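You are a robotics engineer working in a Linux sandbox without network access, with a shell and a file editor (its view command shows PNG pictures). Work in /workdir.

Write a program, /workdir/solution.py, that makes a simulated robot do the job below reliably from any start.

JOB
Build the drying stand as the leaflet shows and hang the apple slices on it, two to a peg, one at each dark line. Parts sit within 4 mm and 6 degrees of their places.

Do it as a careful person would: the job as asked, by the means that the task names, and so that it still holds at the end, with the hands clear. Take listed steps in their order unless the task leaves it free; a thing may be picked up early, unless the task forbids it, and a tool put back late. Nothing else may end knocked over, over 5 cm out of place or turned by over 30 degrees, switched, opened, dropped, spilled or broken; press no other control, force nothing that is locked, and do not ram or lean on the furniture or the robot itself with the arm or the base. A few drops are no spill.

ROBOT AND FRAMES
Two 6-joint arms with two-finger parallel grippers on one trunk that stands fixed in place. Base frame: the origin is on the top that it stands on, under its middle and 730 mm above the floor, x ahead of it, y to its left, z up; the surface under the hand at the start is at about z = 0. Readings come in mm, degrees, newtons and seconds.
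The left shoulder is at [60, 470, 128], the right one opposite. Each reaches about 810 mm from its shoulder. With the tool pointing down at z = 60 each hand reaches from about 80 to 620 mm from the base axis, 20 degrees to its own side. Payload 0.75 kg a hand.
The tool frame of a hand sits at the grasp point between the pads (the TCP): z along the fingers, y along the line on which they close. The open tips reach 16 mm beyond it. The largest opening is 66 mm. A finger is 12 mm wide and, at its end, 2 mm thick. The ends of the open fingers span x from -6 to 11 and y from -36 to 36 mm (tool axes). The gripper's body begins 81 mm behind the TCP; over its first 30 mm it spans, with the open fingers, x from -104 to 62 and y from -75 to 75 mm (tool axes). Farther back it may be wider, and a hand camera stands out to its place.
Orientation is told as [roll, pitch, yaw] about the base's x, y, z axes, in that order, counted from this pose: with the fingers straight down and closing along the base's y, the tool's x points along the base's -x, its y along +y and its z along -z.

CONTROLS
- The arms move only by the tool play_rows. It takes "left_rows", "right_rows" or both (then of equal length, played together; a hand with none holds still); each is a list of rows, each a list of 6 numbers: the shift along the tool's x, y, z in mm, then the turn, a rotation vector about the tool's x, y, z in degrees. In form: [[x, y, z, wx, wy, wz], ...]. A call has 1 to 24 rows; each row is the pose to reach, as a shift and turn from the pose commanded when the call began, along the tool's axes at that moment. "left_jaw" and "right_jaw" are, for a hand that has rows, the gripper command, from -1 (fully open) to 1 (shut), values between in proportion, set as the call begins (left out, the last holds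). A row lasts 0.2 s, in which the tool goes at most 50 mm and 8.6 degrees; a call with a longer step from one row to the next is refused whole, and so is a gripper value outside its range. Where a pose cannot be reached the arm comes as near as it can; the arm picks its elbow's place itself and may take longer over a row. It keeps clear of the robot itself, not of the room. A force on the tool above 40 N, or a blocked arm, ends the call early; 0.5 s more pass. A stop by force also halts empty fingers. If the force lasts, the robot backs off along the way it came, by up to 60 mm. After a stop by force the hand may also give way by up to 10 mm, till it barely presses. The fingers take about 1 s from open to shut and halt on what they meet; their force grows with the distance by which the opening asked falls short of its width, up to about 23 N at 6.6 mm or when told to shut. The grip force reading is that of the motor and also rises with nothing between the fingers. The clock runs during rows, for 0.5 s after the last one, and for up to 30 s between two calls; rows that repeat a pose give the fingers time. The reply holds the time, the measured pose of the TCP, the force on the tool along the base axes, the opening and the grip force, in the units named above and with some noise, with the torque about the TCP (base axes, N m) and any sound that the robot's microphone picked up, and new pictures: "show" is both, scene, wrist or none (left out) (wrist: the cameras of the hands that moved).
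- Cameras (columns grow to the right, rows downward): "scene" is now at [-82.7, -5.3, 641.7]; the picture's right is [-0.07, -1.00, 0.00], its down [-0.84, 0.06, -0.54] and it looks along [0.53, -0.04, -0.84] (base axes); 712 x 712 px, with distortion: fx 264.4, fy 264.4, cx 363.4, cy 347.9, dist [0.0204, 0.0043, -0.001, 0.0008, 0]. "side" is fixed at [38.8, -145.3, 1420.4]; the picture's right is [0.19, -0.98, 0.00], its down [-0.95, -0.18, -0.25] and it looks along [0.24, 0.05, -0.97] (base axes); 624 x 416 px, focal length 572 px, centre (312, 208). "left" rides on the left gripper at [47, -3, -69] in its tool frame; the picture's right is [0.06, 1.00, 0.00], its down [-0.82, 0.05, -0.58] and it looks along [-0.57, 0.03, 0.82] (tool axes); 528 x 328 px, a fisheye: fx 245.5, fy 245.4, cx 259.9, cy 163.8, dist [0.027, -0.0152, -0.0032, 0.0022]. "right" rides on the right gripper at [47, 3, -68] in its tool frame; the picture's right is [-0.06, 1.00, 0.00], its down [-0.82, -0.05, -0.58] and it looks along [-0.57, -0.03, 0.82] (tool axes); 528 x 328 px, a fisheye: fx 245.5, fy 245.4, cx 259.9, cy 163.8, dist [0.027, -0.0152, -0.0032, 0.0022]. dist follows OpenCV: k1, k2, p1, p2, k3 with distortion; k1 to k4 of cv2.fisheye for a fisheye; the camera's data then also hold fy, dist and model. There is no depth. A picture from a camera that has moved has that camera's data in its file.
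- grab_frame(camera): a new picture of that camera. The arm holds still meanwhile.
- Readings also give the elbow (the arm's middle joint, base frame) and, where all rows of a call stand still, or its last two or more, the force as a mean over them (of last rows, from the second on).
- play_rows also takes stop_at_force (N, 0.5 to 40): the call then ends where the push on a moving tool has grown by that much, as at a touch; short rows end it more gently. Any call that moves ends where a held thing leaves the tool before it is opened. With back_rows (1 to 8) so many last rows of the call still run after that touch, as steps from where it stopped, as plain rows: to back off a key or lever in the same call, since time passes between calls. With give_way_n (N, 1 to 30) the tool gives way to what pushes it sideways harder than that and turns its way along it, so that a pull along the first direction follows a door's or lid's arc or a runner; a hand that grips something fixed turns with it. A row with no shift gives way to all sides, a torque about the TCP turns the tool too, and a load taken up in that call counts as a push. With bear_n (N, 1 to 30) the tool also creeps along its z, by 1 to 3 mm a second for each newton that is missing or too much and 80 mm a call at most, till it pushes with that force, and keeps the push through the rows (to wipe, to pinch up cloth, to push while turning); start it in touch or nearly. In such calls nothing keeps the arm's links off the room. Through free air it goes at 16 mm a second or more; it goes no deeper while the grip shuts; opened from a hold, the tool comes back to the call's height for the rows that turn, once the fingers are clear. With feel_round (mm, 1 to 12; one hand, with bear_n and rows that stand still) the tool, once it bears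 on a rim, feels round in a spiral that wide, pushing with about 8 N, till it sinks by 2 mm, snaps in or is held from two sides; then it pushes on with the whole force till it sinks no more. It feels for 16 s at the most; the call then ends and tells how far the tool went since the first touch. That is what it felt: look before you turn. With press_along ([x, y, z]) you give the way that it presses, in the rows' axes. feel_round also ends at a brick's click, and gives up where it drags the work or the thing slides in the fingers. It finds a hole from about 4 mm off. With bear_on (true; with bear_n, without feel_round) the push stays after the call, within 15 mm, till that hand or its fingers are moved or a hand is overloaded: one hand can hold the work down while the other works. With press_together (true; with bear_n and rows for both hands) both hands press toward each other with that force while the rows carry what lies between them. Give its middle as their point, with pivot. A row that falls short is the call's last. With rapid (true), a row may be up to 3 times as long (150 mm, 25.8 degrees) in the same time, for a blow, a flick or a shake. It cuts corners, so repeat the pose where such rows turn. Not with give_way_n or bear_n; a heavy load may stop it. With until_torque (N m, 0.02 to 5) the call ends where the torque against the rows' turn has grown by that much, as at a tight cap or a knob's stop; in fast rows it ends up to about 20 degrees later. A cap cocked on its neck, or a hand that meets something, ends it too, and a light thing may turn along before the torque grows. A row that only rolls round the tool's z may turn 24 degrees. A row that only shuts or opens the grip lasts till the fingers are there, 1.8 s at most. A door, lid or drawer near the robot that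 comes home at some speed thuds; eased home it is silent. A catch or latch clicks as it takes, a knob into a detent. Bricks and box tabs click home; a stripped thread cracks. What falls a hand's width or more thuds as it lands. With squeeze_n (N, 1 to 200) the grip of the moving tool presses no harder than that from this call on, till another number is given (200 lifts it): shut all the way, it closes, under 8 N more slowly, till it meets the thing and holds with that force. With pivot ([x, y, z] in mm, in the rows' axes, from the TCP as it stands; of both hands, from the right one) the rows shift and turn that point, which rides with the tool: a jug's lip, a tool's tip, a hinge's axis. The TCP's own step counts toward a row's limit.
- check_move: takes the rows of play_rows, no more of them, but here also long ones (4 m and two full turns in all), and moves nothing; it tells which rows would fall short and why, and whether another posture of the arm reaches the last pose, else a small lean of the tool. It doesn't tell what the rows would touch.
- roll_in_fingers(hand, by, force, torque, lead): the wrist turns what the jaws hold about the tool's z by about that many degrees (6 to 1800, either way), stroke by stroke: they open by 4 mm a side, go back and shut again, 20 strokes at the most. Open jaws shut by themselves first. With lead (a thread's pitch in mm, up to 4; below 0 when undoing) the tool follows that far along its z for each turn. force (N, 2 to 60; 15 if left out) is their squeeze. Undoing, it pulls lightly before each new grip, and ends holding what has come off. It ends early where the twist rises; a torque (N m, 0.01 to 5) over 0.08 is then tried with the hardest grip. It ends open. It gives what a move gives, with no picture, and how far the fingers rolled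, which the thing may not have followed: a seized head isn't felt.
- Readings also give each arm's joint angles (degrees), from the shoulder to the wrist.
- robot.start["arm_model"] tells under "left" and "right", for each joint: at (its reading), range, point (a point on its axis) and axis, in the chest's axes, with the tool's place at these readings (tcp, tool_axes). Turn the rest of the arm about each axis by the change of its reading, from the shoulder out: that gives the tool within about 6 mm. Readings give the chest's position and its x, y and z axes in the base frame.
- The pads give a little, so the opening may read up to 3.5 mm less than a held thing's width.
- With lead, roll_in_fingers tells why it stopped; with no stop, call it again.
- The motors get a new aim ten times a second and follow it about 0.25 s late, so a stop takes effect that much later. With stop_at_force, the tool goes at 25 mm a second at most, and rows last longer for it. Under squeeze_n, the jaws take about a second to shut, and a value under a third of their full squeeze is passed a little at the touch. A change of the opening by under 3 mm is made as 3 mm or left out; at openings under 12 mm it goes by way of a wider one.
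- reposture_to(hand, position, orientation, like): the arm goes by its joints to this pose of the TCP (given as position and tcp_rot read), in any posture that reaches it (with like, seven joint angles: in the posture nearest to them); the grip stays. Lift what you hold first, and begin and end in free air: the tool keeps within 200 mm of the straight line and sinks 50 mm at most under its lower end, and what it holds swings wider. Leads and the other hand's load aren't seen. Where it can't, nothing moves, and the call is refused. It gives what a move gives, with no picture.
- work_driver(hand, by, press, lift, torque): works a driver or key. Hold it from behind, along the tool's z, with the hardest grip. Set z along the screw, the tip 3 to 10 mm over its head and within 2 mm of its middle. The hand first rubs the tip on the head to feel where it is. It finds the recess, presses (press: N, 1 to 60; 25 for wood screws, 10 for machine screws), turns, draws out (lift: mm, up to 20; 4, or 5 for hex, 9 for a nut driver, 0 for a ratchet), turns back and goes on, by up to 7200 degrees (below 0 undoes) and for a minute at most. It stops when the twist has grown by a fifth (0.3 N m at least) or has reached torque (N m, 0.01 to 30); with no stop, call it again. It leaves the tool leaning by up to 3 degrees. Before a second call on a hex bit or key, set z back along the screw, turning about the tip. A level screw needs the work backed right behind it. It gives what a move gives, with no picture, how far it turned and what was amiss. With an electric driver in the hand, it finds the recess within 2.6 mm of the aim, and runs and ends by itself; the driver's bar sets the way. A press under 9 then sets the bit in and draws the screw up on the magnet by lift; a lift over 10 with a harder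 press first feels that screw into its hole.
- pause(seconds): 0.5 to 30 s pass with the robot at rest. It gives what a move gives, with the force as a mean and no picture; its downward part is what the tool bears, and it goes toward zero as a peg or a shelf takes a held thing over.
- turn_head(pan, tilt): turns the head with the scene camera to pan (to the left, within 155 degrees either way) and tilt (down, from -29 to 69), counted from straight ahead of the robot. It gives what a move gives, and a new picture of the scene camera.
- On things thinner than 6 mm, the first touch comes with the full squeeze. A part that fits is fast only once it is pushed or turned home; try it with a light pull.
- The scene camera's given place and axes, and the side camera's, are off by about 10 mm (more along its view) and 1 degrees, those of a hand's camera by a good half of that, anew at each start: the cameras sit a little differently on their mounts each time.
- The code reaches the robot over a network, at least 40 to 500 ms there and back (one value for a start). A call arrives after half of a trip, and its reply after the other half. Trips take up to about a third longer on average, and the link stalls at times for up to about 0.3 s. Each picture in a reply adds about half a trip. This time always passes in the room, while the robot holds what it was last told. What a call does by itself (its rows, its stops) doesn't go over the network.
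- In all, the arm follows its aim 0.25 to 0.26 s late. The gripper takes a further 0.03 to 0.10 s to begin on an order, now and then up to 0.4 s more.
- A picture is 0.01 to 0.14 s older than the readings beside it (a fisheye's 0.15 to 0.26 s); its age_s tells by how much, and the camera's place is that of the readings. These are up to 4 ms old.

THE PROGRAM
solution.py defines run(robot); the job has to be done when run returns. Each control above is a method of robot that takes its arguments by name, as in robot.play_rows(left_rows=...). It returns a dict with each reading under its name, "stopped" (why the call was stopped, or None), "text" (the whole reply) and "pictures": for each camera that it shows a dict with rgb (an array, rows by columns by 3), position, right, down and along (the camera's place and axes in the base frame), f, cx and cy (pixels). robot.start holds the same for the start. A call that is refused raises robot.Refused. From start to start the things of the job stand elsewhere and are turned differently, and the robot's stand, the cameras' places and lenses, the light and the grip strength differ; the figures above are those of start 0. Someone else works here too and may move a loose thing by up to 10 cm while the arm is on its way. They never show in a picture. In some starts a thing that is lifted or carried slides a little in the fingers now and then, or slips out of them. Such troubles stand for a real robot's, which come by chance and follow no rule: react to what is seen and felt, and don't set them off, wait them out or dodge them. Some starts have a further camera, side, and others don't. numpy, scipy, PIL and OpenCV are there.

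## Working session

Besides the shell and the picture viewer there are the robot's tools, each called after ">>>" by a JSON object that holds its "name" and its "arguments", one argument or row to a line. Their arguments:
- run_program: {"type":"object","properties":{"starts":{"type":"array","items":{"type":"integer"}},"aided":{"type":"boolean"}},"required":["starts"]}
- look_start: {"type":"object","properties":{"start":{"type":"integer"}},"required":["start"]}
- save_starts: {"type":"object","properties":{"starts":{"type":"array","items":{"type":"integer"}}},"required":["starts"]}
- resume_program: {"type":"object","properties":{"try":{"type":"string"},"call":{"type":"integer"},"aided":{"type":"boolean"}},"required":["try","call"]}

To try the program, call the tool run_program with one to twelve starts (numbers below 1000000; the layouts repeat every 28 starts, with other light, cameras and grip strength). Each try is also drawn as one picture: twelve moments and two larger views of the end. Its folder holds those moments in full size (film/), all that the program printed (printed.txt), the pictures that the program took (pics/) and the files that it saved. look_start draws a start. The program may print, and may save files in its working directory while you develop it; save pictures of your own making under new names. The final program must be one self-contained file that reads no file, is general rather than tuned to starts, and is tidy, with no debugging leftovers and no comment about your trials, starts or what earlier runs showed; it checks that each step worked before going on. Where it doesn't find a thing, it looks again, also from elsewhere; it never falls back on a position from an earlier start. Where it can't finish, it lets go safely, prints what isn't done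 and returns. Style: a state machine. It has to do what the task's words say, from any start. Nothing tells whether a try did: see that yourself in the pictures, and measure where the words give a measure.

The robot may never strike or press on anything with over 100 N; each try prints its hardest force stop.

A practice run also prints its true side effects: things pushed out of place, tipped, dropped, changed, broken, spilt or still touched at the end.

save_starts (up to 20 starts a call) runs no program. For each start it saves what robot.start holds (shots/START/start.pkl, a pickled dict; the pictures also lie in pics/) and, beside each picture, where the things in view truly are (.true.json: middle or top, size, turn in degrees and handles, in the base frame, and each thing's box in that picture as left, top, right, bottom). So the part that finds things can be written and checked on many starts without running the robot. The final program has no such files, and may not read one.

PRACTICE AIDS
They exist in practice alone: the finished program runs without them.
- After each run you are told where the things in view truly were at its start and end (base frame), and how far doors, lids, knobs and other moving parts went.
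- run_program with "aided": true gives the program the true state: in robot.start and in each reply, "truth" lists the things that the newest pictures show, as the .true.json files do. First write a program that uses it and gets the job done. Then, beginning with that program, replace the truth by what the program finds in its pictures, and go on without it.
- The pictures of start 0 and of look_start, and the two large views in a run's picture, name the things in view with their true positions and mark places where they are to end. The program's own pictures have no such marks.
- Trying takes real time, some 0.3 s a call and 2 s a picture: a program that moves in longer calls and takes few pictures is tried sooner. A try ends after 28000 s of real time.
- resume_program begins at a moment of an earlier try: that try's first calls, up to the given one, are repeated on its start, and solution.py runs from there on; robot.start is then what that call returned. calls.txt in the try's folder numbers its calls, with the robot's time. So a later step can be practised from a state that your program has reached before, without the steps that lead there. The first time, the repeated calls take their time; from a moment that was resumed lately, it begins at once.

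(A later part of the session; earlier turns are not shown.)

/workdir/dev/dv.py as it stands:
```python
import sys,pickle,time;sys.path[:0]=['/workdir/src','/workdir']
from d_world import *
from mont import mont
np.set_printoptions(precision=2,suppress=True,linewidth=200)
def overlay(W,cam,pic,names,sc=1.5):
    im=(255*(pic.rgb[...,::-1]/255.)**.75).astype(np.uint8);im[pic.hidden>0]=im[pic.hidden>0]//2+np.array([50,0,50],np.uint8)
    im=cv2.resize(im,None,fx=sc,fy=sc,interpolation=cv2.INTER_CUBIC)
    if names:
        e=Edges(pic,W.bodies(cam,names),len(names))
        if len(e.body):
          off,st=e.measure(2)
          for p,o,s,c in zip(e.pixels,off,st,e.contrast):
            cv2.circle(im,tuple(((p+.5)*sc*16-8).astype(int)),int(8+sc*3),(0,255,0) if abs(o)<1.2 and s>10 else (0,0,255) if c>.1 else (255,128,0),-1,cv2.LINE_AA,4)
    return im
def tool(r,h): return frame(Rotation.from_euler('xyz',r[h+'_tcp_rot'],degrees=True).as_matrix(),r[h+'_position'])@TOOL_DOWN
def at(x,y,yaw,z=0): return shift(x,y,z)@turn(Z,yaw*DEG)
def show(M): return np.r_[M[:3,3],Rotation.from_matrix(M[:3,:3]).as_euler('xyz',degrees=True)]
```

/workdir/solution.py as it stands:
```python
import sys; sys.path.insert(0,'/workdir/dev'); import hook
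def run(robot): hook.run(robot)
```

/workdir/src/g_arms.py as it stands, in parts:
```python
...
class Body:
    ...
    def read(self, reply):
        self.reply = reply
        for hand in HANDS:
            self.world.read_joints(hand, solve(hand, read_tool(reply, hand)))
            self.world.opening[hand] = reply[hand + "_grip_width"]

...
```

```bash
cd /workdir; cat src/h_grips.py; cat dev/hook.py dev/sm.py dev/lk.py dev/ed.py dev/ck.py
```

```text
from g_arms import *

# ---------------------------------------------------------------- places, grips and the choice between them

HANG = CORE_RADIUS - PEG_RADIUS
UP, FRONT = np.array([0, 0, 1.0]), np.array([0, -1.0, 0])
HALF_TURNS = turn(Z, np.array([0, np.pi]))
ROLLS = turn(Y, np.arange(0, 360, 15) * DEG)
SYMMETRIES = {"foot": HALF_TURNS[:1], "mast": HALF_TURNS, "bar": np.r_[HALF_TURNS, HALF_TURNS @ turn(X, np.pi)],
              "peg": ROLLS, "slice": np.r_[ROLLS, ROLLS @ HALF_TURNS[1]]}

# A part goes to its seat on the place named "on"; it meets that part "depth" before, coming from the side "out".
# It first stops "aside" of that line where it would hide its place from the hand's camera.
Place = collections.namedtuple("Place", "kind on seat out depth aside", defaults=[np.zeros(3)])
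PLACES = {"socket": Place("mast", "ground", shift(0, SOCKET_Y, BOARD_TOP), UP, SOCKET_TOP - BOARD_TOP),
          "fork": Place("bar", "socket", shift(z=FORK_FLOOR + 15), UP, MAST_HEIGHT - FORK_FLOOR, 30 * FRONT)}
for hole, hole_x in enumerate(HOLES, 1):
    PLACES[f"hole {hole}"] = Place("peg", "fork", shift(hole_x, -12), FRONT, TENON)
    for row, line in zip(("inner", "outer"), DARK_LINES):
        PLACES[f"{row} line of peg {hole}"] = Place("slice", f"hole {hole}", shift(0, -line, -HANG), FRONT,
                                                    PEG_LENGTH - line + SLICE_HALF)
STAND_OFF = 20
SLANTS = collections.defaultdict(lambda: (0,), slice=(0, -20, 20))


def working_order(foot):
    """The places in the leaflet's order: far pegs first, and slices in turns that keep the bar in balance."""
    first, last = np.linalg.norm(carry(foot, [(HOLES[0], 0, 0), (HOLES[-1], 0, 0)]) - SHOULDER["right"], axis=1)
    holes = (1, 2, 3, 4) if first > last else (4, 3, 2, 1)
    return (["socket", "fork"] + [f"hole {hole}" for hole in holes]
            + [f"{row} line of peg {holes[i]}" for row in ("inner", "outer") for i in (2, 0, 3, 1)])


def way_in(place, copy, slant, out):
    """A part's pose on its base while it is so far out. A slice is held clear of its peg, and may start slanted."""
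    offset = place.out * out + place.aside * (out >= place.depth + STAND_OFF) + UP * HANG * (place.kind == "slice")
    return shift(*offset) @ place.seat @ copy @ turn(X, slant * DEG * np.clip(out / place.depth, 0, 1))


# The tool's pose on a part, the part's width there, the opening to come with, and whether it leaves the joint free.
Grip = collections.namedtuple("Grip", "pose width opening cost fits")


def make_grip(point, side, lean, short, width, opening, cost, fits=True):
    """From above, turned by side and leant about the closing line; the TCP stays short of the point."""
    pose = shift(*point) @ turn(Z, side * DEG) @ TOOL_DOWN @ turn(Y, lean * DEG) @ shift(z=-short)
    return Grip(pose, width, opening, cost, fits)


def blindness(y, side, lean):
    """The cost of a grip on a peg whose camera doesn't see well beyond the tenon."""
    return 7 if side > 0 or y < -50 else max(TENON + 14 - y - 50 / np.cos(lean * DEG), 0) / 3


GRIPS = {
    "mast": [make_grip((0, 0, 124), 0, lean, 8, 36, 62, cost)
             for lean, cost in ((-30, 2), (-15, 0.5), (0, 0), (10, 1), (75, 3), (90, 3))]
    + [make_grip((0, 0, height), side, lean, 8, width, 62, 3, lean > 70)
       for height in (70, 95) for side, width in ((0, 36), (90, 24)) for lean in (-90, -60, 45, 60, 75, 90)],
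    "bar": [make_grip((x, 0, 2), 0, lean, 8, 24, 52, abs(lean) / 30 + (x < 0) * 2)
            for x in (30, -30) for lean in (-45, -30, -15, 0, 15, 30, 45)],
    "peg": [make_grip((0, y, 0), side, lean, short, 11, 28, blindness(y, side, lean) + abs(lean - 40) / 25 + short / 4, y > -50)
            for y in (-21, -34, -74) for side in (-90, 90) for lean in (-60, -40, -20, 0, 15, 30, 38, 45, 60) for short in (6, 12)],
    "slice": [make_grip((0, 0, 21), 0, lean, 9, 8, 24, abs(lean) / 15) for lean in (-30, 0, 30)]
    + [make_grip((0, 0, 21), 0, 0, 0, 20, 30, 5, False)._replace(
        pose=shift(z=21.2) @ turn(X, np.pi / 2) @ shift(z=-13))]}

Plan = collections.namedtuple("Plan", "cost hand grip copy slant", defaults=[None, 0])
PASSING, LIFT = 8, 45


def rate(space, tools, needs):
    """The cost of each row of tool poses, whose columns need these clearances; infinite where it can't be done."""
    joints = solve(space.hand, tools)
    room = leeway(joints).min(1)
    costs = np.where(room > 0, (np.maximum(25 - room, 0) / 8) ** 2 + (tools[:, 0, Z, Z] + 1), np.inf)
    for column, need in enumerate(needs):
        alive = np.isfinite(costs)
        spare = space.clearance(joints[alive, column]) - need
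        costs[alive] += np.where(spare > 0, (np.maximum(4 - spare, 0) / 3) ** 2, np.inf)
    return costs


def rate_grips(world, hand, name, grips, poses):
    """The costs, by grip and row of poses, of holding a part at each pose of a row.

    The hand backs off from the first pose; the last one need only be within reach.
    """
    costs = np.full((len(grips), len(poses)), np.inf)
    for opening in {grip.opening for grip in grips}:
        chosen = [i for i, grip in enumerate(grips) if grip.opening == opening]
        tools = (poses @ np.array([grips[i].pose for i in chosen])[:, None, None]).reshape(-1, *poses.shape[1:])
        tools = np.concatenate([tools[:, :1] @ shift(z=np.array([-25, -60])), tools], 1)
        space = Space(world, hand, opening, world.family(name), other_arm=False)
        costs[chosen] = rate(space, tools, (1, 3) + (0.5,) * (poses.shape[1] - 1)).reshape(len(chosen), -1)
    return costs


def rate_takes(world, hand, name, grips):
    """The costs, by grip and symmetric copy, of lifting a part from where it is."""
    lifts = shift(z=np.array([0, LIFT, -3]))
    return rate_grips(world, hand, name, grips, lifts @ (world.pose(name) @ SYMMETRIES[kind_of(name)])[:, None])


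def rate_places(world, hand, name, grips, place, base):
    """The costs, by grip, slant and symmetric copy, of bringing a part home."""
    costs = []
    for slant in SLANTS[place.kind]:
        poses = [base @ way_in(place, SYMMETRIES[place.kind], slant, out)
                 for out in (0, place.depth, place.depth + STAND_OFF, -8)]
        costs.append(rate_grips(world, hand, name, grips, np.stack(poses, 1)) + abs(slant) / 8)
    return np.stack(costs, 1) + np.array([0 if grip.fits else np.inf for grip in grips])[:, None, None]


def crowding(kind, giver):
    """The costs, by a taker's grip and its symmetric copy, of its nearness to a giver that holds the part so."""
    distances = []
    for grip in GRIPS[kind]:
        balls = gripper_balls(grip.opening)
        tools = inverse(giver.pose) @ SYMMETRIES[kind] @ grip.pose
        distances.append((gripper_shape(giver.opening).distance(carry(tools, balls[:, :3])) - balls[:, 3]).min(-1))
    distances = np.array(distances)
    return np.where(distances > 14, (np.maximum(35 - distances, 0) / 10) ** 2, np.inf)


@functools.lru_cache(None)
def pair_costs(kind):
    return np.array([crowding(kind, grip).min(1) for grip in GRIPS[kind]])


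def put_costs(world, hand, name, place, base):
    grips = GRIPS[place.kind]
    return rate_places(world, hand, name, grips, place, base).min((1, 2)) + [grip.cost for grip in grips]


def plan_picking(world, name, place, base):
    """The best way to pick a part for a place, where it goes with that hand or by way of the other."""
    grips, plans = GRIPS[place.kind], []
    puts = {hand: put_costs(world, hand, name, place, base) for hand in HANDS}
    for hand in HANDS:
        takes = rate_takes(world, hand, name, grips)
        passing = PASSING + (puts[OTHER[hand]] + pair_costs(place.kind)).min(1) + [grip.cost / 2 for grip in grips]
        costs = takes + np.minimum(puts[hand], passing)[:, None]
        best, copy = np.unravel_index(costs.argmin(), costs.shape)
        plans.append(Plan(costs.min(), hand, grips[best], SYMMETRIES[place.kind][copy]))
    return min(plans, key=lambda plan: plan.cost)


def plan_putting(world, hand, name, grip, place, base):
    """The best way on for a part that a hand holds: with that hand, or with another grip of the other."""
    own = rate_places(world, hand, name, [grip], place, base)[0]
    passing = PASSING + put_costs(world, OTHER[hand], name, place, base) + crowding(place.kind, grip).min(1)
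    slant, copy = np.unravel_index(own.argmin(), own.shape)
    return min(Plan(own.min(), hand, grip, SYMMETRIES[place.kind][copy], SLANTS[place.kind][slant]),
               Plan(passing.min(), OTHER[hand], GRIPS[place.kind][passing.argmin()]), key=lambda plan: plan.cost)


def plan_retaking(world, name, place, base):
    """The best way to take hold of a part that sits near its seat."""
    grips, plans = GRIPS[place.kind], []
    for hand in HANDS:
        costs = rate_places(world, hand, name, grips, place, base)[:, 0] + [[grip.cost] for grip in grips]
        best, copy = np.unravel_index(costs.argmin(), costs.shape)
        plans.append(Plan(costs.min(), hand, grips[best], SYMMETRIES[place.kind][copy]))
    return min(plans, key=lambda plan: plan.cost)


def plan_laying(world, hand, name, grip, origin):
    """A pose to leave a held part at: where it came from, or else on a free spot of the table."""
    kind = kind_of(name)
    spots = np.array(list(itertools.product(range(180, 560, 60), range(-480, 500, 80), (10,))), float)
    room = np.min([inside_outline(world.table, spots)] + [SHAPES[kind_of(other)].distance(carry(inverse(world.pose(other)), spots))
                                                          for other in world.things() if other != name], 0)
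    spots = spots[np.argsort(-room + np.linalg.norm(spots - world.pose(hand)[:3, 3], axis=1) / 10)[:4]]
    laid = [shift(*spot[:2]) @ turn(Z, yaw * DEG) @ way for spot in spots for yaw in range(0, 360, 45) for way in LYING[kind]]
    for choices in ([origin], laid, shift(z=7) @ laid):
        poses = (np.array(choices)[:, None] @ SYMMETRIES[kind]).reshape(-1, 4, 4)
        costs = rate_grips(world, hand, name, [grip], shift(z=np.array([0, LIFT, -3])) @ poses[:, None])[0]
        if np.isfinite(costs.min()):
            return poses[costs.argmin()]
    return None


ATTITUDES = np.array([turn(Z, way * DEG) @ turn(Y, tilt * DEG) @ turn(Z, (roll - way) * DEG) @ TOOL_DOWN
                      for tilt in (0, 20, 40, 60) for way in range(0, 360, 30 if tilt else 360) for roll in range(0, 360, 30)])
SIGHT = np.array([-np.sin(20 * DEG), 0, np.cos(20 * DEG)])


def plan_view(world, hand, point, distance, side):
    """A tool pose whose camera sees a point from that far, and as nearly as may be from that side."""
    sights = ATTITUDES[:, :3, :3] @ SIGHT
    tools = frame(position=point - distance * sights) @ ATTITUDES @ shift(*-world.seat[hand + " camera"][:3, 3])
    space = Space(world, hand, world.opening[hand])
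    costs = (rate(space, tools[:, None], (TRAVEL_MARGIN + 8,)) + 20 * (1 + sights @ unit(np.array(side, float)))
             + np.linalg.norm((solve(hand, tools) - world.joints[hand]) * JOINT_LEVERS, axis=1) / 300)
    for best in np.argsort(costs)[:40]:
        eye = shift(*(distance * sights[best] - point))
        depth, _ = cast([(shape, eye @ pose) for shape, pose in space.bodies], sights[best][None])
        if np.isfinite(costs[best]) and depth[0] > distance - 50:
            return tools[best]
    return None


def plan_meeting(world, giver, name, held, grip):
    """Where two hands best meet with a part: the giver's tool pose and the taker's symmetric copy of its grip."""
    taker, kind = OTHER[giver], kind_of(name)
    holds = world.seat[name] @ SYMMETRIES[kind] @ grip.pose
    crowded = crowding(kind, held)[[other is grip for other in GRIPS[kind]]][0]
    spots = shift(*np.array(list(itertools.product((260, 340), (-60, 60), (250, 310)))).T)
    gives = (spots[:, None] @ ATTITUDES).reshape(-1, 4, 4)
    costs = rate(Space(world, giver, world.opening[giver], other_arm=False), gives[:, None], (30,))
    chosen = np.argsort(costs)[:300]
    gives, costs = gives[chosen], costs[chosen, None] + crowded
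    takes = (gives[:, None] @ holds)[np.isfinite(costs)]
    costs[np.isfinite(costs)] += rate(Space(world, taker, grip.opening, [name], other_arm=False),
                                      np.stack([takes, takes @ shift(z=-60)], 1), (25, 25))
    best, copy = np.unravel_index(costs.argmin(), costs.shape)
    return (gives[best], SYMMETRIES[kind][copy]) if np.isfinite(costs[best, copy]) else None
"""development wrapper: checkpoints, look dumps, terse log"""
import sys,os,glob,pickle,time,traceback
sys.path[:0]=['/workdir/src','/workdir/dev','/workdir']
import numpy as np, i_job as J
from dv import overlay,show
import cv2
class Rec:
    def __init__(s,r): s.r=r;s.start=r.start;s.Refused=r.Refused;s.n=0;s.log=[];s.clock=r.start['clock'];s.truth=None
    def __getattr__(s,name):
        f=getattr(s.r,name)
        def g(**k):
            r=f(**k);s.n+=1;s.clock=r.get('clock',s.clock)
            if r.get('truth'): s.truth=r['truth']
            s.log.append((s.n,name,k,{a:b for a,b in r.items() if a not in('pictures','arm_model')}));return r
        return g
F=None
def P(*a): print(*a,file=F);F.flush()
def run(robot,stop=None,dump=True,tweak=None):
    global F
    F=open('log.txt','w');rec=Rec(robot);job=None;os.makedirs('ck',exist_ok=True);os.makedirs('lk',exist_ok=True)
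    if robot.start['clock']>0.05:
        for f in sorted(glob.glob('/workdir/runs/*/ck/*.pkl'),key=os.path.getmtime,reverse=True):
            if abs(float(f.split('_')[-1][:-4])-robot.start['clock'])<0.06:
                rec.n,job=pickle.load(open(f,'rb'))
                if np.allclose(job.body.reply['right_position'],robot.start.get('right_position',job.body.reply['right_position']),atol=1): break
                job=None
        if job is None: print('no checkpoint',robot.start['clock']);return
        job.body.robot=rec;P('resumed',f)
    else: job=J.Job(rec)
    m0=J.World.match;cnt=[0]
    def match(W,cam,pic,names,*a,**k):
        before=pickle.dumps(W) if dump else None;t=time.time()
        sup=m0(W,cam,pic,names,*a,**k);cnt[0]+=1
        P('   m%d c%d %s'%(cnt[0],rec.n,cam[0]),' '.join('%s:%.2f'%(n.replace('slice','s').replace('peg','p'),v) for n,v in sup.items()))
        if dump and (not a or dump>1):
            if not hasattr(pic,'file'):
                pic.file=os.path.abspath('lk/p%03d.pkl'%cnt[0]);d=dict(pic.__dict__,blurred={},rgb=pic.rgb.astype(np.uint8));pickle.dump(d,open(pic.file,'wb'))
            pickle.dump((before,cam,pic.file,names,{k:v for k,v in zip('p s e'.split(),W.state()[:3])},rec.truth),open('lk/m%03d.pkl'%cnt[0],'wb'))
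        return sup
    J.World.match=match;J.print=P
    l0=J.Drive.learn
    def learn(d,b,a,mv):
        e=J.untwist(J.inverse(J.forward(d.hand,d.aim))@J.forward(d.hand,a))
        P('      c%d %s moved %.1f miss %.2f mm %.2f deg'%(rec.n,d.hand[0],J.gap(J.forward(d.hand,b),J.forward(d.hand,a))[0],np.linalg.norm(e[:3]),np.linalg.norm(e[3:])/J.DEG),((a-d.aim)/J.DEG).round(2),d.way.astype(int));l0(d,b,a,mv)
    J.Drive.learn=learn
    def offset(j): return J.untwist(J.inverse(j.world.pose(j.base)@j.place.seat)@j.world.pose(j.part)@J.inverse(j.plan.copy)@J.shift(*J.TIPS[j.place.kind]))/np.repeat([1,J.DEG],3)-np.r_[J.TIPS[j.place.kind],0,0,0]
    g0=J.Job.gauge
    def gauge(j):
        r=g0(j);P('    ',offset(j).round(1),j.body.reply[j.hand+'_wrist_force']);return r
    J.Job.gauge=gauge
    l1=J.Job.locate
    def locate(j,h):
        r=l1(j,h);P('seated' if r>=J.IN_PLACE else 'unseen',(J.untwist(J.inverse(j.place.seat)@j.world.seat[j.part])/np.repeat([1,J.DEG],3)).round(1));return r
    J.Job.locate=locate
    if tweak: tweak(job)
    t0=time.time()
    try:
        while job.state!=J.State.DONE:
            job.body.robot=None;job.picture=None;job.body.reply={k:v for k,v in job.body.reply.items() if k!='pictures' or job.state==J.State.PREPARE}
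            pickle.dump((rec.n,job),open('ck/%04d_%s_%.1f.pkl'%(rec.n,job.state.name,rec.clock),'wb'));job.body.robot=rec
            P('== c%d t%.0f real%.0f %s %s %s %s'%(rec.n,rec.clock,time.time()-t0,job.state.name,job.part,job.goal,job.hand))
            if stop and stop(job): break
            if job.state==J.State.PUSH: P('push',offset(job).round(1))
            job.step()
    except Exception: P(traceback.format_exc());print(traceback.format_exc()[-400:])
    pickle.dump(rec.log,open('calls.pkl','wb'))
    print('end',job.state.name,len(job.filled)-1,'calls',rec.n,'real %.0f'%(time.time()-t0))
"""terse summary of a run's log"""
import sys,glob,re
for d in sorted(sum((glob.glob(f'/workdir/runs/{a}*') for a in sys.argv[1:]),[])):
    print('#',d.split('/')[-1]);line='';lastm=''
    for l in open(d+'/log.txt'):
        l=l.rstrip()
        if l.startswith('=='):
            w=l.split();st=w[4]
            if st in('PICK','ADJUST'): print(line);line=f'{w[1]} '+'ADJUST '*(st=='ADJUST')+''.join(x[0] if not x.isdigit() else x for x in w[6:-1] if x not in('line','of','peg'))+' '
            elif st=='DECIDE': line+=w[-1][0].upper()
            elif st in('HAND_OVER','LINE_UP','PUSH','RECOVER','SEEK','CHECK','WITHDRAW','PUT_DOWN','INSPECT','GIVE_UP'): line+={'HAND_OVER':'>','LINE_UP':' l','PUSH':'p'}.get(st,' '+st)
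        elif re.match(r' +m\d+ ',l): lastm=l.strip()
        elif re.match(r' +c\d+ |push',l): pass
        elif l.startswith('     ['):
            v=[float(x) for x in l[l.index('[')+1:l.index(']')].split()];line+='%.0f,'%(v[2] if re.match(r'c\d+ (ADJUST )?[sf] ',line) else -v[1])
        elif l.startswith('seated'): line+=' '+re.sub(r' +',' ',l[7:])
        elif l.startswith('unseen'): line+=' unseen<'+lastm[:60]+'>'
        else: line+='\n   !! '+l[:150]+(' <'+lastm[:110]+'>' if 'should be' in l else '')+'\n   '
    print(line)
"""python lk.py RUN scale cols [crop=x0,y0,x1,y1] m1 m2r(raw) m3n(rematch) ..."""
from dv import *
import i_job,glob
def load(run,m):
    d=glob.glob(f'/workdir/runs/{run}*')[0]
    before,cam,pf,names,after,truth=pickle.load(open(f'{d}/lk/m{m:03d}.pkl','rb'));W=pickle.loads(before)
    p=Picture.__new__(Picture);p.__dict__=pickle.load(open(pf,'rb'));p.rgb=p.rgb.astype(np.float32)
    return W,cam,p,names,after,truth
if __name__=='__main__':
    run,sc,cols=sys.argv[1],float(sys.argv[2]),int(sys.argv[3]);ims=[];crop=None;lab=[]
    for a in sys.argv[4:]:
        if a.startswith('crop='): crop=[int(int(v)*sc) for v in a[5:].split(',')];continue
        W,cam,p,names,after,truth=load(run,int(a.rstrip('rnb')))
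        if a[-1]=='n': print(a,{k:round(v,2) for k,v in W.match(cam,p,names).items()})
        elif a[-1]!='b': W.parent,W.seat,W.error=after['p'],after['s'],after['e']
        if a[-1]=='r': p.hidden[:]=0
        im=overlay(W,cam,p,[] if a[-1]=='r' else [n for n in W.things() if n!='leaflet'],sc)
        ims.append(im[crop[1]:crop[3],crop[0]:crop[2]] if crop else im);lab.append(a)
    mont(ims,'/workdir/v/a.png',cols,1,labels=lab)
def sub(p,*pairs):
    p='/workdir/src/'+p if '/' not in p else p
    s=open(p).read()
    for a,b in pairs:
        if isinstance(a,tuple): a=s[s.index(a[0]):s.index(a[1],s.index(a[0])) if a[1] else None]
        assert s.count(a)==1,(p,a,s.count(a))
        s=s.replace(a,b)
    open(p,'w').write(s)
from dv import *
import glob,i_job as J
from i_job import *
def ck(run,tag):
    f=sorted(glob.glob(f'/workdir/runs/{run}*/ck/*{tag}*'))[0];return pickle.load(open(f,'rb'))[1]
def who(sp,q):
    out=[];B=sp.bodies
    for b in B:
        sp.bodies=[b];out.append(round(float(sp.clearance(q[None])[0]),1))
    sp.bodies=B;return out
```

```bash
cd /workdir; cat > dev/build.py <<'E'
"""python dev/build.py [out]: joins src/a..i into one file"""
import glob,re,sys
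text=''
for f in sorted(glob.glob('/workdir/src/[a-z]_*.py')):
    s=re.sub(r'\Afrom \w_\w+ import \*\n\n','\n\n',open(f).read())
    text+=s
open(sys.argv[1] if len(sys.argv)>1 else '/workdir/solution.py','w').write(text)
compile(text,'s','exec');print(len(text.splitlines()),'lines')
E
cat > dev/stub.py <<'E'
import sys
sys.path.insert(0, '/workdir/dev')
import hook


def run(robot):
    hook.run(robot)
E
python dev/build.py /tmp/sol.py; grep '^==' runs/021_start1/log.txt | awk 'NR%15==1' | head -20; tail -2 runs/021_start1/log.txt; ls runs/021_start1; ls runs/021_start1/pics | wc -l; nproc; free -g; df -h /workdir | tail -1
```

```text
2004 lines
== c0 t0 real0 PREPARE None None None
== c71 t150 real137 BRING bar fork right
== c137 t298 real313 CHOOSE peg3 hole 1 None
== c207 t442 real462 PUSH peg1 hole 3 right
== c278 t589 real625 DECIDE slice3 inner line of peg 3 right
== c331 t684 real738 BRING slice2 inner line of peg 4 right
== c390 t804 real869 LINE_UP slice1 outer line of peg 3 right
== c450 t919 real1000 PUSH slice0 outer line of peg 4 right
== c511 t1023 real1113 CHOOSE slice6 outer line of peg 2 None
The stand is built and all slices hang at their lines.
      c512 r moved 297.4 miss 2.07 mm 0.63 deg [-0.09 -0.48  0.32  0.51 -0.2  -0.09] [-1 -1  1 -1  1 -1]
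calls.pkl
calls.txt
ck
film
film.png
lk
log.txt
pics
printed.txt
solution.py
302
2
               total        used        free      shared  buff/cache   available
Mem:               3           0           3           0           0           3
Swap:              0           0           0
/dev/vda        252G  5.1G   77G   7% /
```

```bash
cd /workdir; python dev/sm.py 021 | cut -c1-260
```

```text
# 021_start0

c23 s L>R lp21,p9,p-1, [ 0. 0.1 -1.2 0. -0.7 -0.1]
c74 f R lp25,p14,p0, [ 0.2 -0.1 -0.1 -0.2 0.3 0.1]
c104 h1 R lp12,9,p0, [-0. -0.3 0. 1.9 -0. -0. ]
c134 h2 R lp9,p0, [-0. -0.2 0.1 1.8 -0. -0.8]
c165 h3 L lp21,11,p11,9,p
   !! Trouble in PUSH: the left arm can't reach there
    RECOVER WITHDRAW lp23,23, WITHDRAW lp23,22, WITHDRAW
   !! Trouble in WITHDRAW: the left arm can't reach there
    RECOVER WITHDRAW unseen<m175 c246 l p1:0.07> CHECK unseen<m183 c249 r p1:0.02> unseen<m191 c251 r p1:0.03> unseen<m199 c253 r p1:0.03> SEEK
   !! Trouble in SEEK: the peg1 is nowhere to be seen
    RECOVER SEEK
   !! Trouble in SEEK: the peg1 is nowhere to be seen
    RECOVER SEEK
   !! Trouble in SEEK: the peg1 is nowhere to be seen
    RECOVER SEEK
   !! Trouble in SEEK: the peg1 is nowhere to be seen
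    RECOVER SEEK
   !! Trouble in SEEK: the peg1 is nowhere to be seen
    RECOVER SEEK
   !! Trouble in SEEK: the peg1 is nowhere to be seen
    RECOVER SEEK
   !! Trouble in SEEK: the peg1 is nowhere to be seen
    RECOVER
   !! Not done: hole 2, hole 3, hole 4, inner line of peg 3, inner line of peg 1, inner line of peg 4, inner line of peg 2, outer line of peg 3, outer line 
   
# 021_start1

c22 s R lp30,23,p11,p-1, [-0. 0.1 -1. 0.1 -0.1 -0.1]
c59 f R lp22,p12,p2,p-1, [-0.1 -0.1 -0.6 0.2 -0. -0.3]
c98 h1 L lp20,10,p1, [ 0.1 -0.7 0. -0.1 0. 1.4]
c137 h2 L lp6,p0, [ 0.1 -0.6 0.1 1.1 -0. 1.8]
c163 h3 L>R lp8,p0, [-0.2 -0.3 -0. 1.4 -0. -0.4]
c215 h4 L>R lp9,p0, [-0. -0.4 0. 1.1 -0. -0.6]
c266 i3 R lp6, [-0. -1.1 -0.1 0.4 0. -0.2]
c292 i1 R lp6, [ 0.2 0.5 -0.2 -0.1 0. -0.3]
c319 i4 R lp7, [-0.2 -0.9 -0.2 0.2 0. 0.1]
c347 i2 R lp7, [ 0. 1.3 -0.1 -0.2 0. -0. ]
c374 o3 R lp5, [ 0.5 -0.4 -0. -1.7 0. -0.4]
c402 o1 R lp6, [-0.8 -1.1 0. -0.3 0. 0.7]
c431 o4 R lp6, [ 0.7 0.3 -0.1 -0.3 -0. -0.3]
c458 o2 R lp6, [-0.7 -0.3 0.1 -0.5 0. 0. ]
c485 ADJUST i2 -1,p5, [-0.7 -0.4 0. -0.5 0. -0.1] INSPECT
   !! The stand is built and all slices hang at their lines.
   
# 021_start16

c23 s L lp18,p-0, [ 0.1 -0.1 -0.5 0.2 0.7 -0. ]
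c50 f L lp22,p11,p3,1, [-0. 0.1 11.4 -0.5 -4.2 0.5]
c89 ADJUST f 5,p5,5, [-0.2 -0.4 2.3 -0.9 -0. -0.1]
c114 h4 R lp19,10,p1, [-0. -1.5 0. 1.6 -0. -1. ]
c154 h3 L lp8,p4,2,p2,2, [-0. -0.3 -0.1 2.4 -0. -1.6]
c193 h2 L lp9,p1, [ 0.1 0. -0. 1.8 0. 1.4]
c228 h1 L lp8,p0, [-0.1 -0.3 -0. 1.5 0. 0.3]
c257 i2 R lp6, [ 0.6 -1.4 0. 0.7 0. -0. ]
c286 i4 R lp8, [ 0.8 -0. 0. 0.1 0. 0.1]
c313 i1 R lp7, [ 0.8 -0.7 -0. 0.5 0. 0.3]
c342 i3 R lp7, [-0.1 0.2 -0. 0.2 0. -0.3]
c372 ADJUST i2 2,p7, [-0. 1.2 -0.1 0.5 0. -0.1]
c394 o2 R lp5, [-0.2 0. -0.1 -0.5 0. -0.4]
c422 o4 R lp5, [ 0.4 0. -0.1 -0.7 0. 0.9]
c450 o1 R lp5, [ 0.3 0.2 -0.1 -0.9 0. 0. ]
c478 o3 R lp6, [-0.2 -1.6 -0. -0.7 0. 0.2] INSPECT
   !! The stand is built and all slices hang at their lines.
   
# 021_start4

c23 s L
   !! Trouble in BRING: the foot is not where it should be <m66 c38 l mast:0.92>
    RECOVERL lp27,p16,p5,p-2, [ 0.1 0. -1.3 -0.2 0.3 -0.3]
c71 f R lp18,p4,p-0, [ 0.1 0. -0.1 -1.1 -0.3 0.1]
c103 h4 R lp11,p0, [-0.1 -0.6 -0. 1.1 -0. -2.1]
c134 h3 R lp7,p0, [ 0.1 -0.5 -0. 0.9 -0. 0.4]
c165 h2 R lp23,23, WITHDRAW lp8,p1, [ 0.1 -0.6 0. 1.3 -0. 0.4]
c217 ADJUST h3 2,p0, [-0.1 -0.4 -0. 1.8 -0. -2.1]
c234 h1 R lp10,p0, [ 0.1 -0.5 0. 1.1 -0. 1.2]
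c268 i2 R lp6, [-0.2 1. -0.2 0.4 0. 0. ]
c295 i4 R lp6, [-0.2 0.3 -0.1 0.1 0. 0.3]
c322 i1 R lp6, [ 0.2 0.8 -0.1 0. 0. 0.5]
c350 i3 R lp6, [ 1. -0.2 0.2 1.4 0. 0.9]
c377 o2 R lp5, [-1. 1. -0.2 -0.2 0. 0.2]
c404 ADJUST i2 5,p5, [ 0.3 -2.5 -0. 2.1 0. -4.3]
c426 ADJUST i2 1,p5, [ 0.1 0.6 -0.1 -0. 0. 0.7]
c445 ADJUST i3 2,p7, [-0. 0.5 -0.1 -0.4 0. 0.1]
c464 ADJUST i4 -1,p7, [ 0.7 -0.9 -0. 0.5 0. 0.5]
c485 ADJUST o2 1,p8, [-0.1 2. -0.1 -1.3 0. -0.3]
c505 ADJUST i2 2,p4, unseen<m333 c525 r s4:0.06> CHECK unseen<m343 c528 r s4:0.03> unseen<m353 c530 r s4:0.12> unseen<m363 c532 r s4:0.00> SEEK
   !! Trouble in SEEK: the slice4 is nowhere to be seen
    RECOVER SEEK
   !! Trouble in SEEK: the slice4 is nowhere to be seen
    RECOVER SEEK
   !! Trouble in SEEK: the slice4 is nowhere to be seen
    RECOVER SEEK
   !! Trouble in SEEK: the slice4 is nowhere to be seen
    RECOVER SEEK
   !! Trouble in SEEK: the slice4 is nowhere to be seen
    RECOVER SEEK
   !! Trouble in SEEK: the slice4 is nowhere to be seen
    RECOVER SEEK
   !! Trouble in SEEK: the slice4 is nowhere to be seen
    RECOVER SEEK
   !! Trouble in SEEK: the slice4 is nowhere to be seen
    RECOVER SEEK
   !! Trouble in SEEK: the slice4 is nowhere to be seen
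    RECOVER
   !! Not done: inner line of peg 2, inner line of peg 4, outer line of peg 2, outer line of peg 4, outer line of peg 1, outer line of peg 3
   
```

```bash
cd /workdir; grep -n -A14 'SEEK' runs/021_start0/log.txt | grep -v moved | head -24 | cut -c1-150; cat dev/dv.py; cd dev; python lk.py 021_start0 1 2 200r 203r 206r
```

```text
404:== c253 t554 real596 SEEK peg1 hole 3 None
407-   m200 c257 r rest:0.95
408-   m201 c257 r rack:1.00 s0:0.69 s1:0.86 s2:0.88 s3:0.81 s5:0.76 s6:0.76 s7:0.87
409-   m202 c257 r foot:0.96 bar:0.93 p2:0.82 p3:1.00
411-   m203 c260 r rest:0.76 p0:0.89
412-   m204 c260 r 
413-   m205 c260 r foot:0.95 bar:0.85 p2:0.86 p3:1.00
415-   m206 c263 r rest:0.85 p0:0.83
416-   m207 c263 r 
417-   m208 c263 r foot:1.00 bar:0.87 p2:0.87 p3:0.95
418:Trouble in SEEK: the peg1 is nowhere to be seen
419-== c263 t584 real619 RECOVER peg1 hole 3 None
421-== c269 t598 real628 SURVEY peg1 hole 3 None
422-   m209 c270 s foot:0.94 mast:0.78 bar:0.90 p2:0.90 p3:0.77
423-   m210 c270 s rack:0.90 s0:0.72 s1:0.78 s2:0.80 s3:0.78 s4:0.66 s5:0.76 s6:0.79 s7:0.79
424-   m211 c270 s rest:0.92 p0:0.79
425-== c270 t598 real629 CHOOSE peg1 hole 3 None
426:== c270 t598 real629 SEEK peg1 hole 3 None
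428-   m212 c273 r rest:0.93
429-   m213 c273 r rack:0.90 s0:0.89 s1:0.89 s2:0.85 s3:0.96 s5:0.72 s6:0.95 s7:0.96
430-   m214 c273 r foot:0.92 bar:0.89 p2:0.92 p3:0.97
432-   m215 c275 r 
433-   m216 c275 r rack:0.92 s0:0.87 s1:0.79 s4:0.77 s5:0.80 s6:1.00
434-   m217 c275 r foot:0.93 mast:0.97 bar:0.98 p2:0.99 p3:0.86
import sys,pickle,time;sys.path[:0]=['/workdir/src','/workdir']
from d_world import *
from mont import mont
np.set_printoptions(precision=2,suppress=True,linewidth=200)
def overlay(W,cam,pic,names,sc=1.5):
    im=(255*(pic.rgb[...,::-1]/255.)**.75).astype(np.uint8);im[pic.hidden>0]=im[pic.hidden>0]//2+np.array([50,0,50],np.uint8)
    im=cv2.resize(im,None,fx=sc,fy=sc,interpolation=cv2.INTER_CUBIC)
    if names:
        e=Edges(pic,W.bodies(cam,names),len(names))
        if len(e.body):
          off,st=e.measure(2)
          for p,o,s,c in zip(e.pixels,off,st,e.contrast):
            cv2.circle(im,tuple(((p+.5)*sc*16-8).astype(int)),int(8+sc*3),(0,255,0) if abs(o)<1.2 and s>10 else (0,0,255) if c>.1 else (255,128,0),-1,cv2.LINE_AA,4)
    return im
def tool(r,h): return frame(Rotation.from_euler('xyz',r[h+'_tcp_rot'],degrees=True).as_matrix(),r[h+'_position'])@TOOL_DOWN
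def at(x,y,yaw,z=0): return shift(x,y,z)@turn(Z,yaw*DEG)
def show(M): return np.r_[M[:3,3],Rotation.from_matrix(M[:3,:3]).as_euler('xyz',degrees=True)]
```

View /workdir/v/a.png

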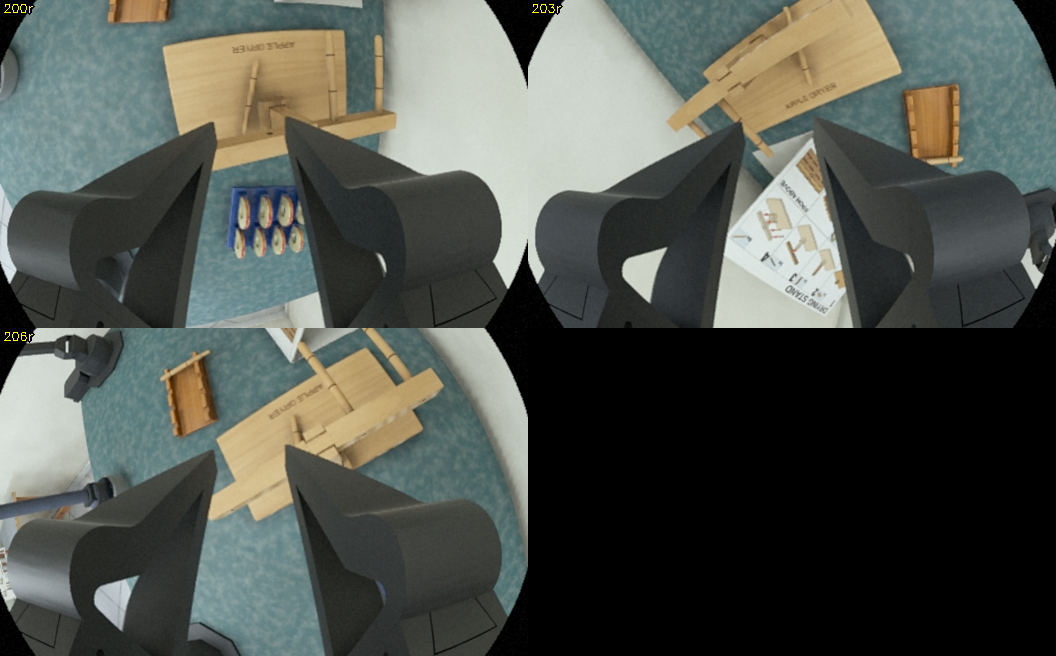

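```bash
cd /workdir/dev; grep -n -A5 'SEEK' ../runs/021_start4/log.txt | grep -v moved | head -8 | cut -c1-150;  python lk.py 021_start4 1 2 325r 334r 344r 354r
```

```text
790:== c532 t1048 real1173 SEEK slice4 inner line of peg 2 None
793-   m364 c536 r 
794-   m365 c536 r rack:0.89
795-   m366 c536 r foot:0.99 mast:0.91 bar:0.81 s5:0.78 p1:0.30 s6:0.23 s1:0.77 p3:0.81 s0:0.75
--
816:Trouble in SEEK: the slice4 is nowhere to be seen
817-== c548 t1093 real1207 RECOVER slice4 inner line of peg 2 None
819-== c553 t1103 real1213 SURVEY slice4 inner line of peg 2 None
```

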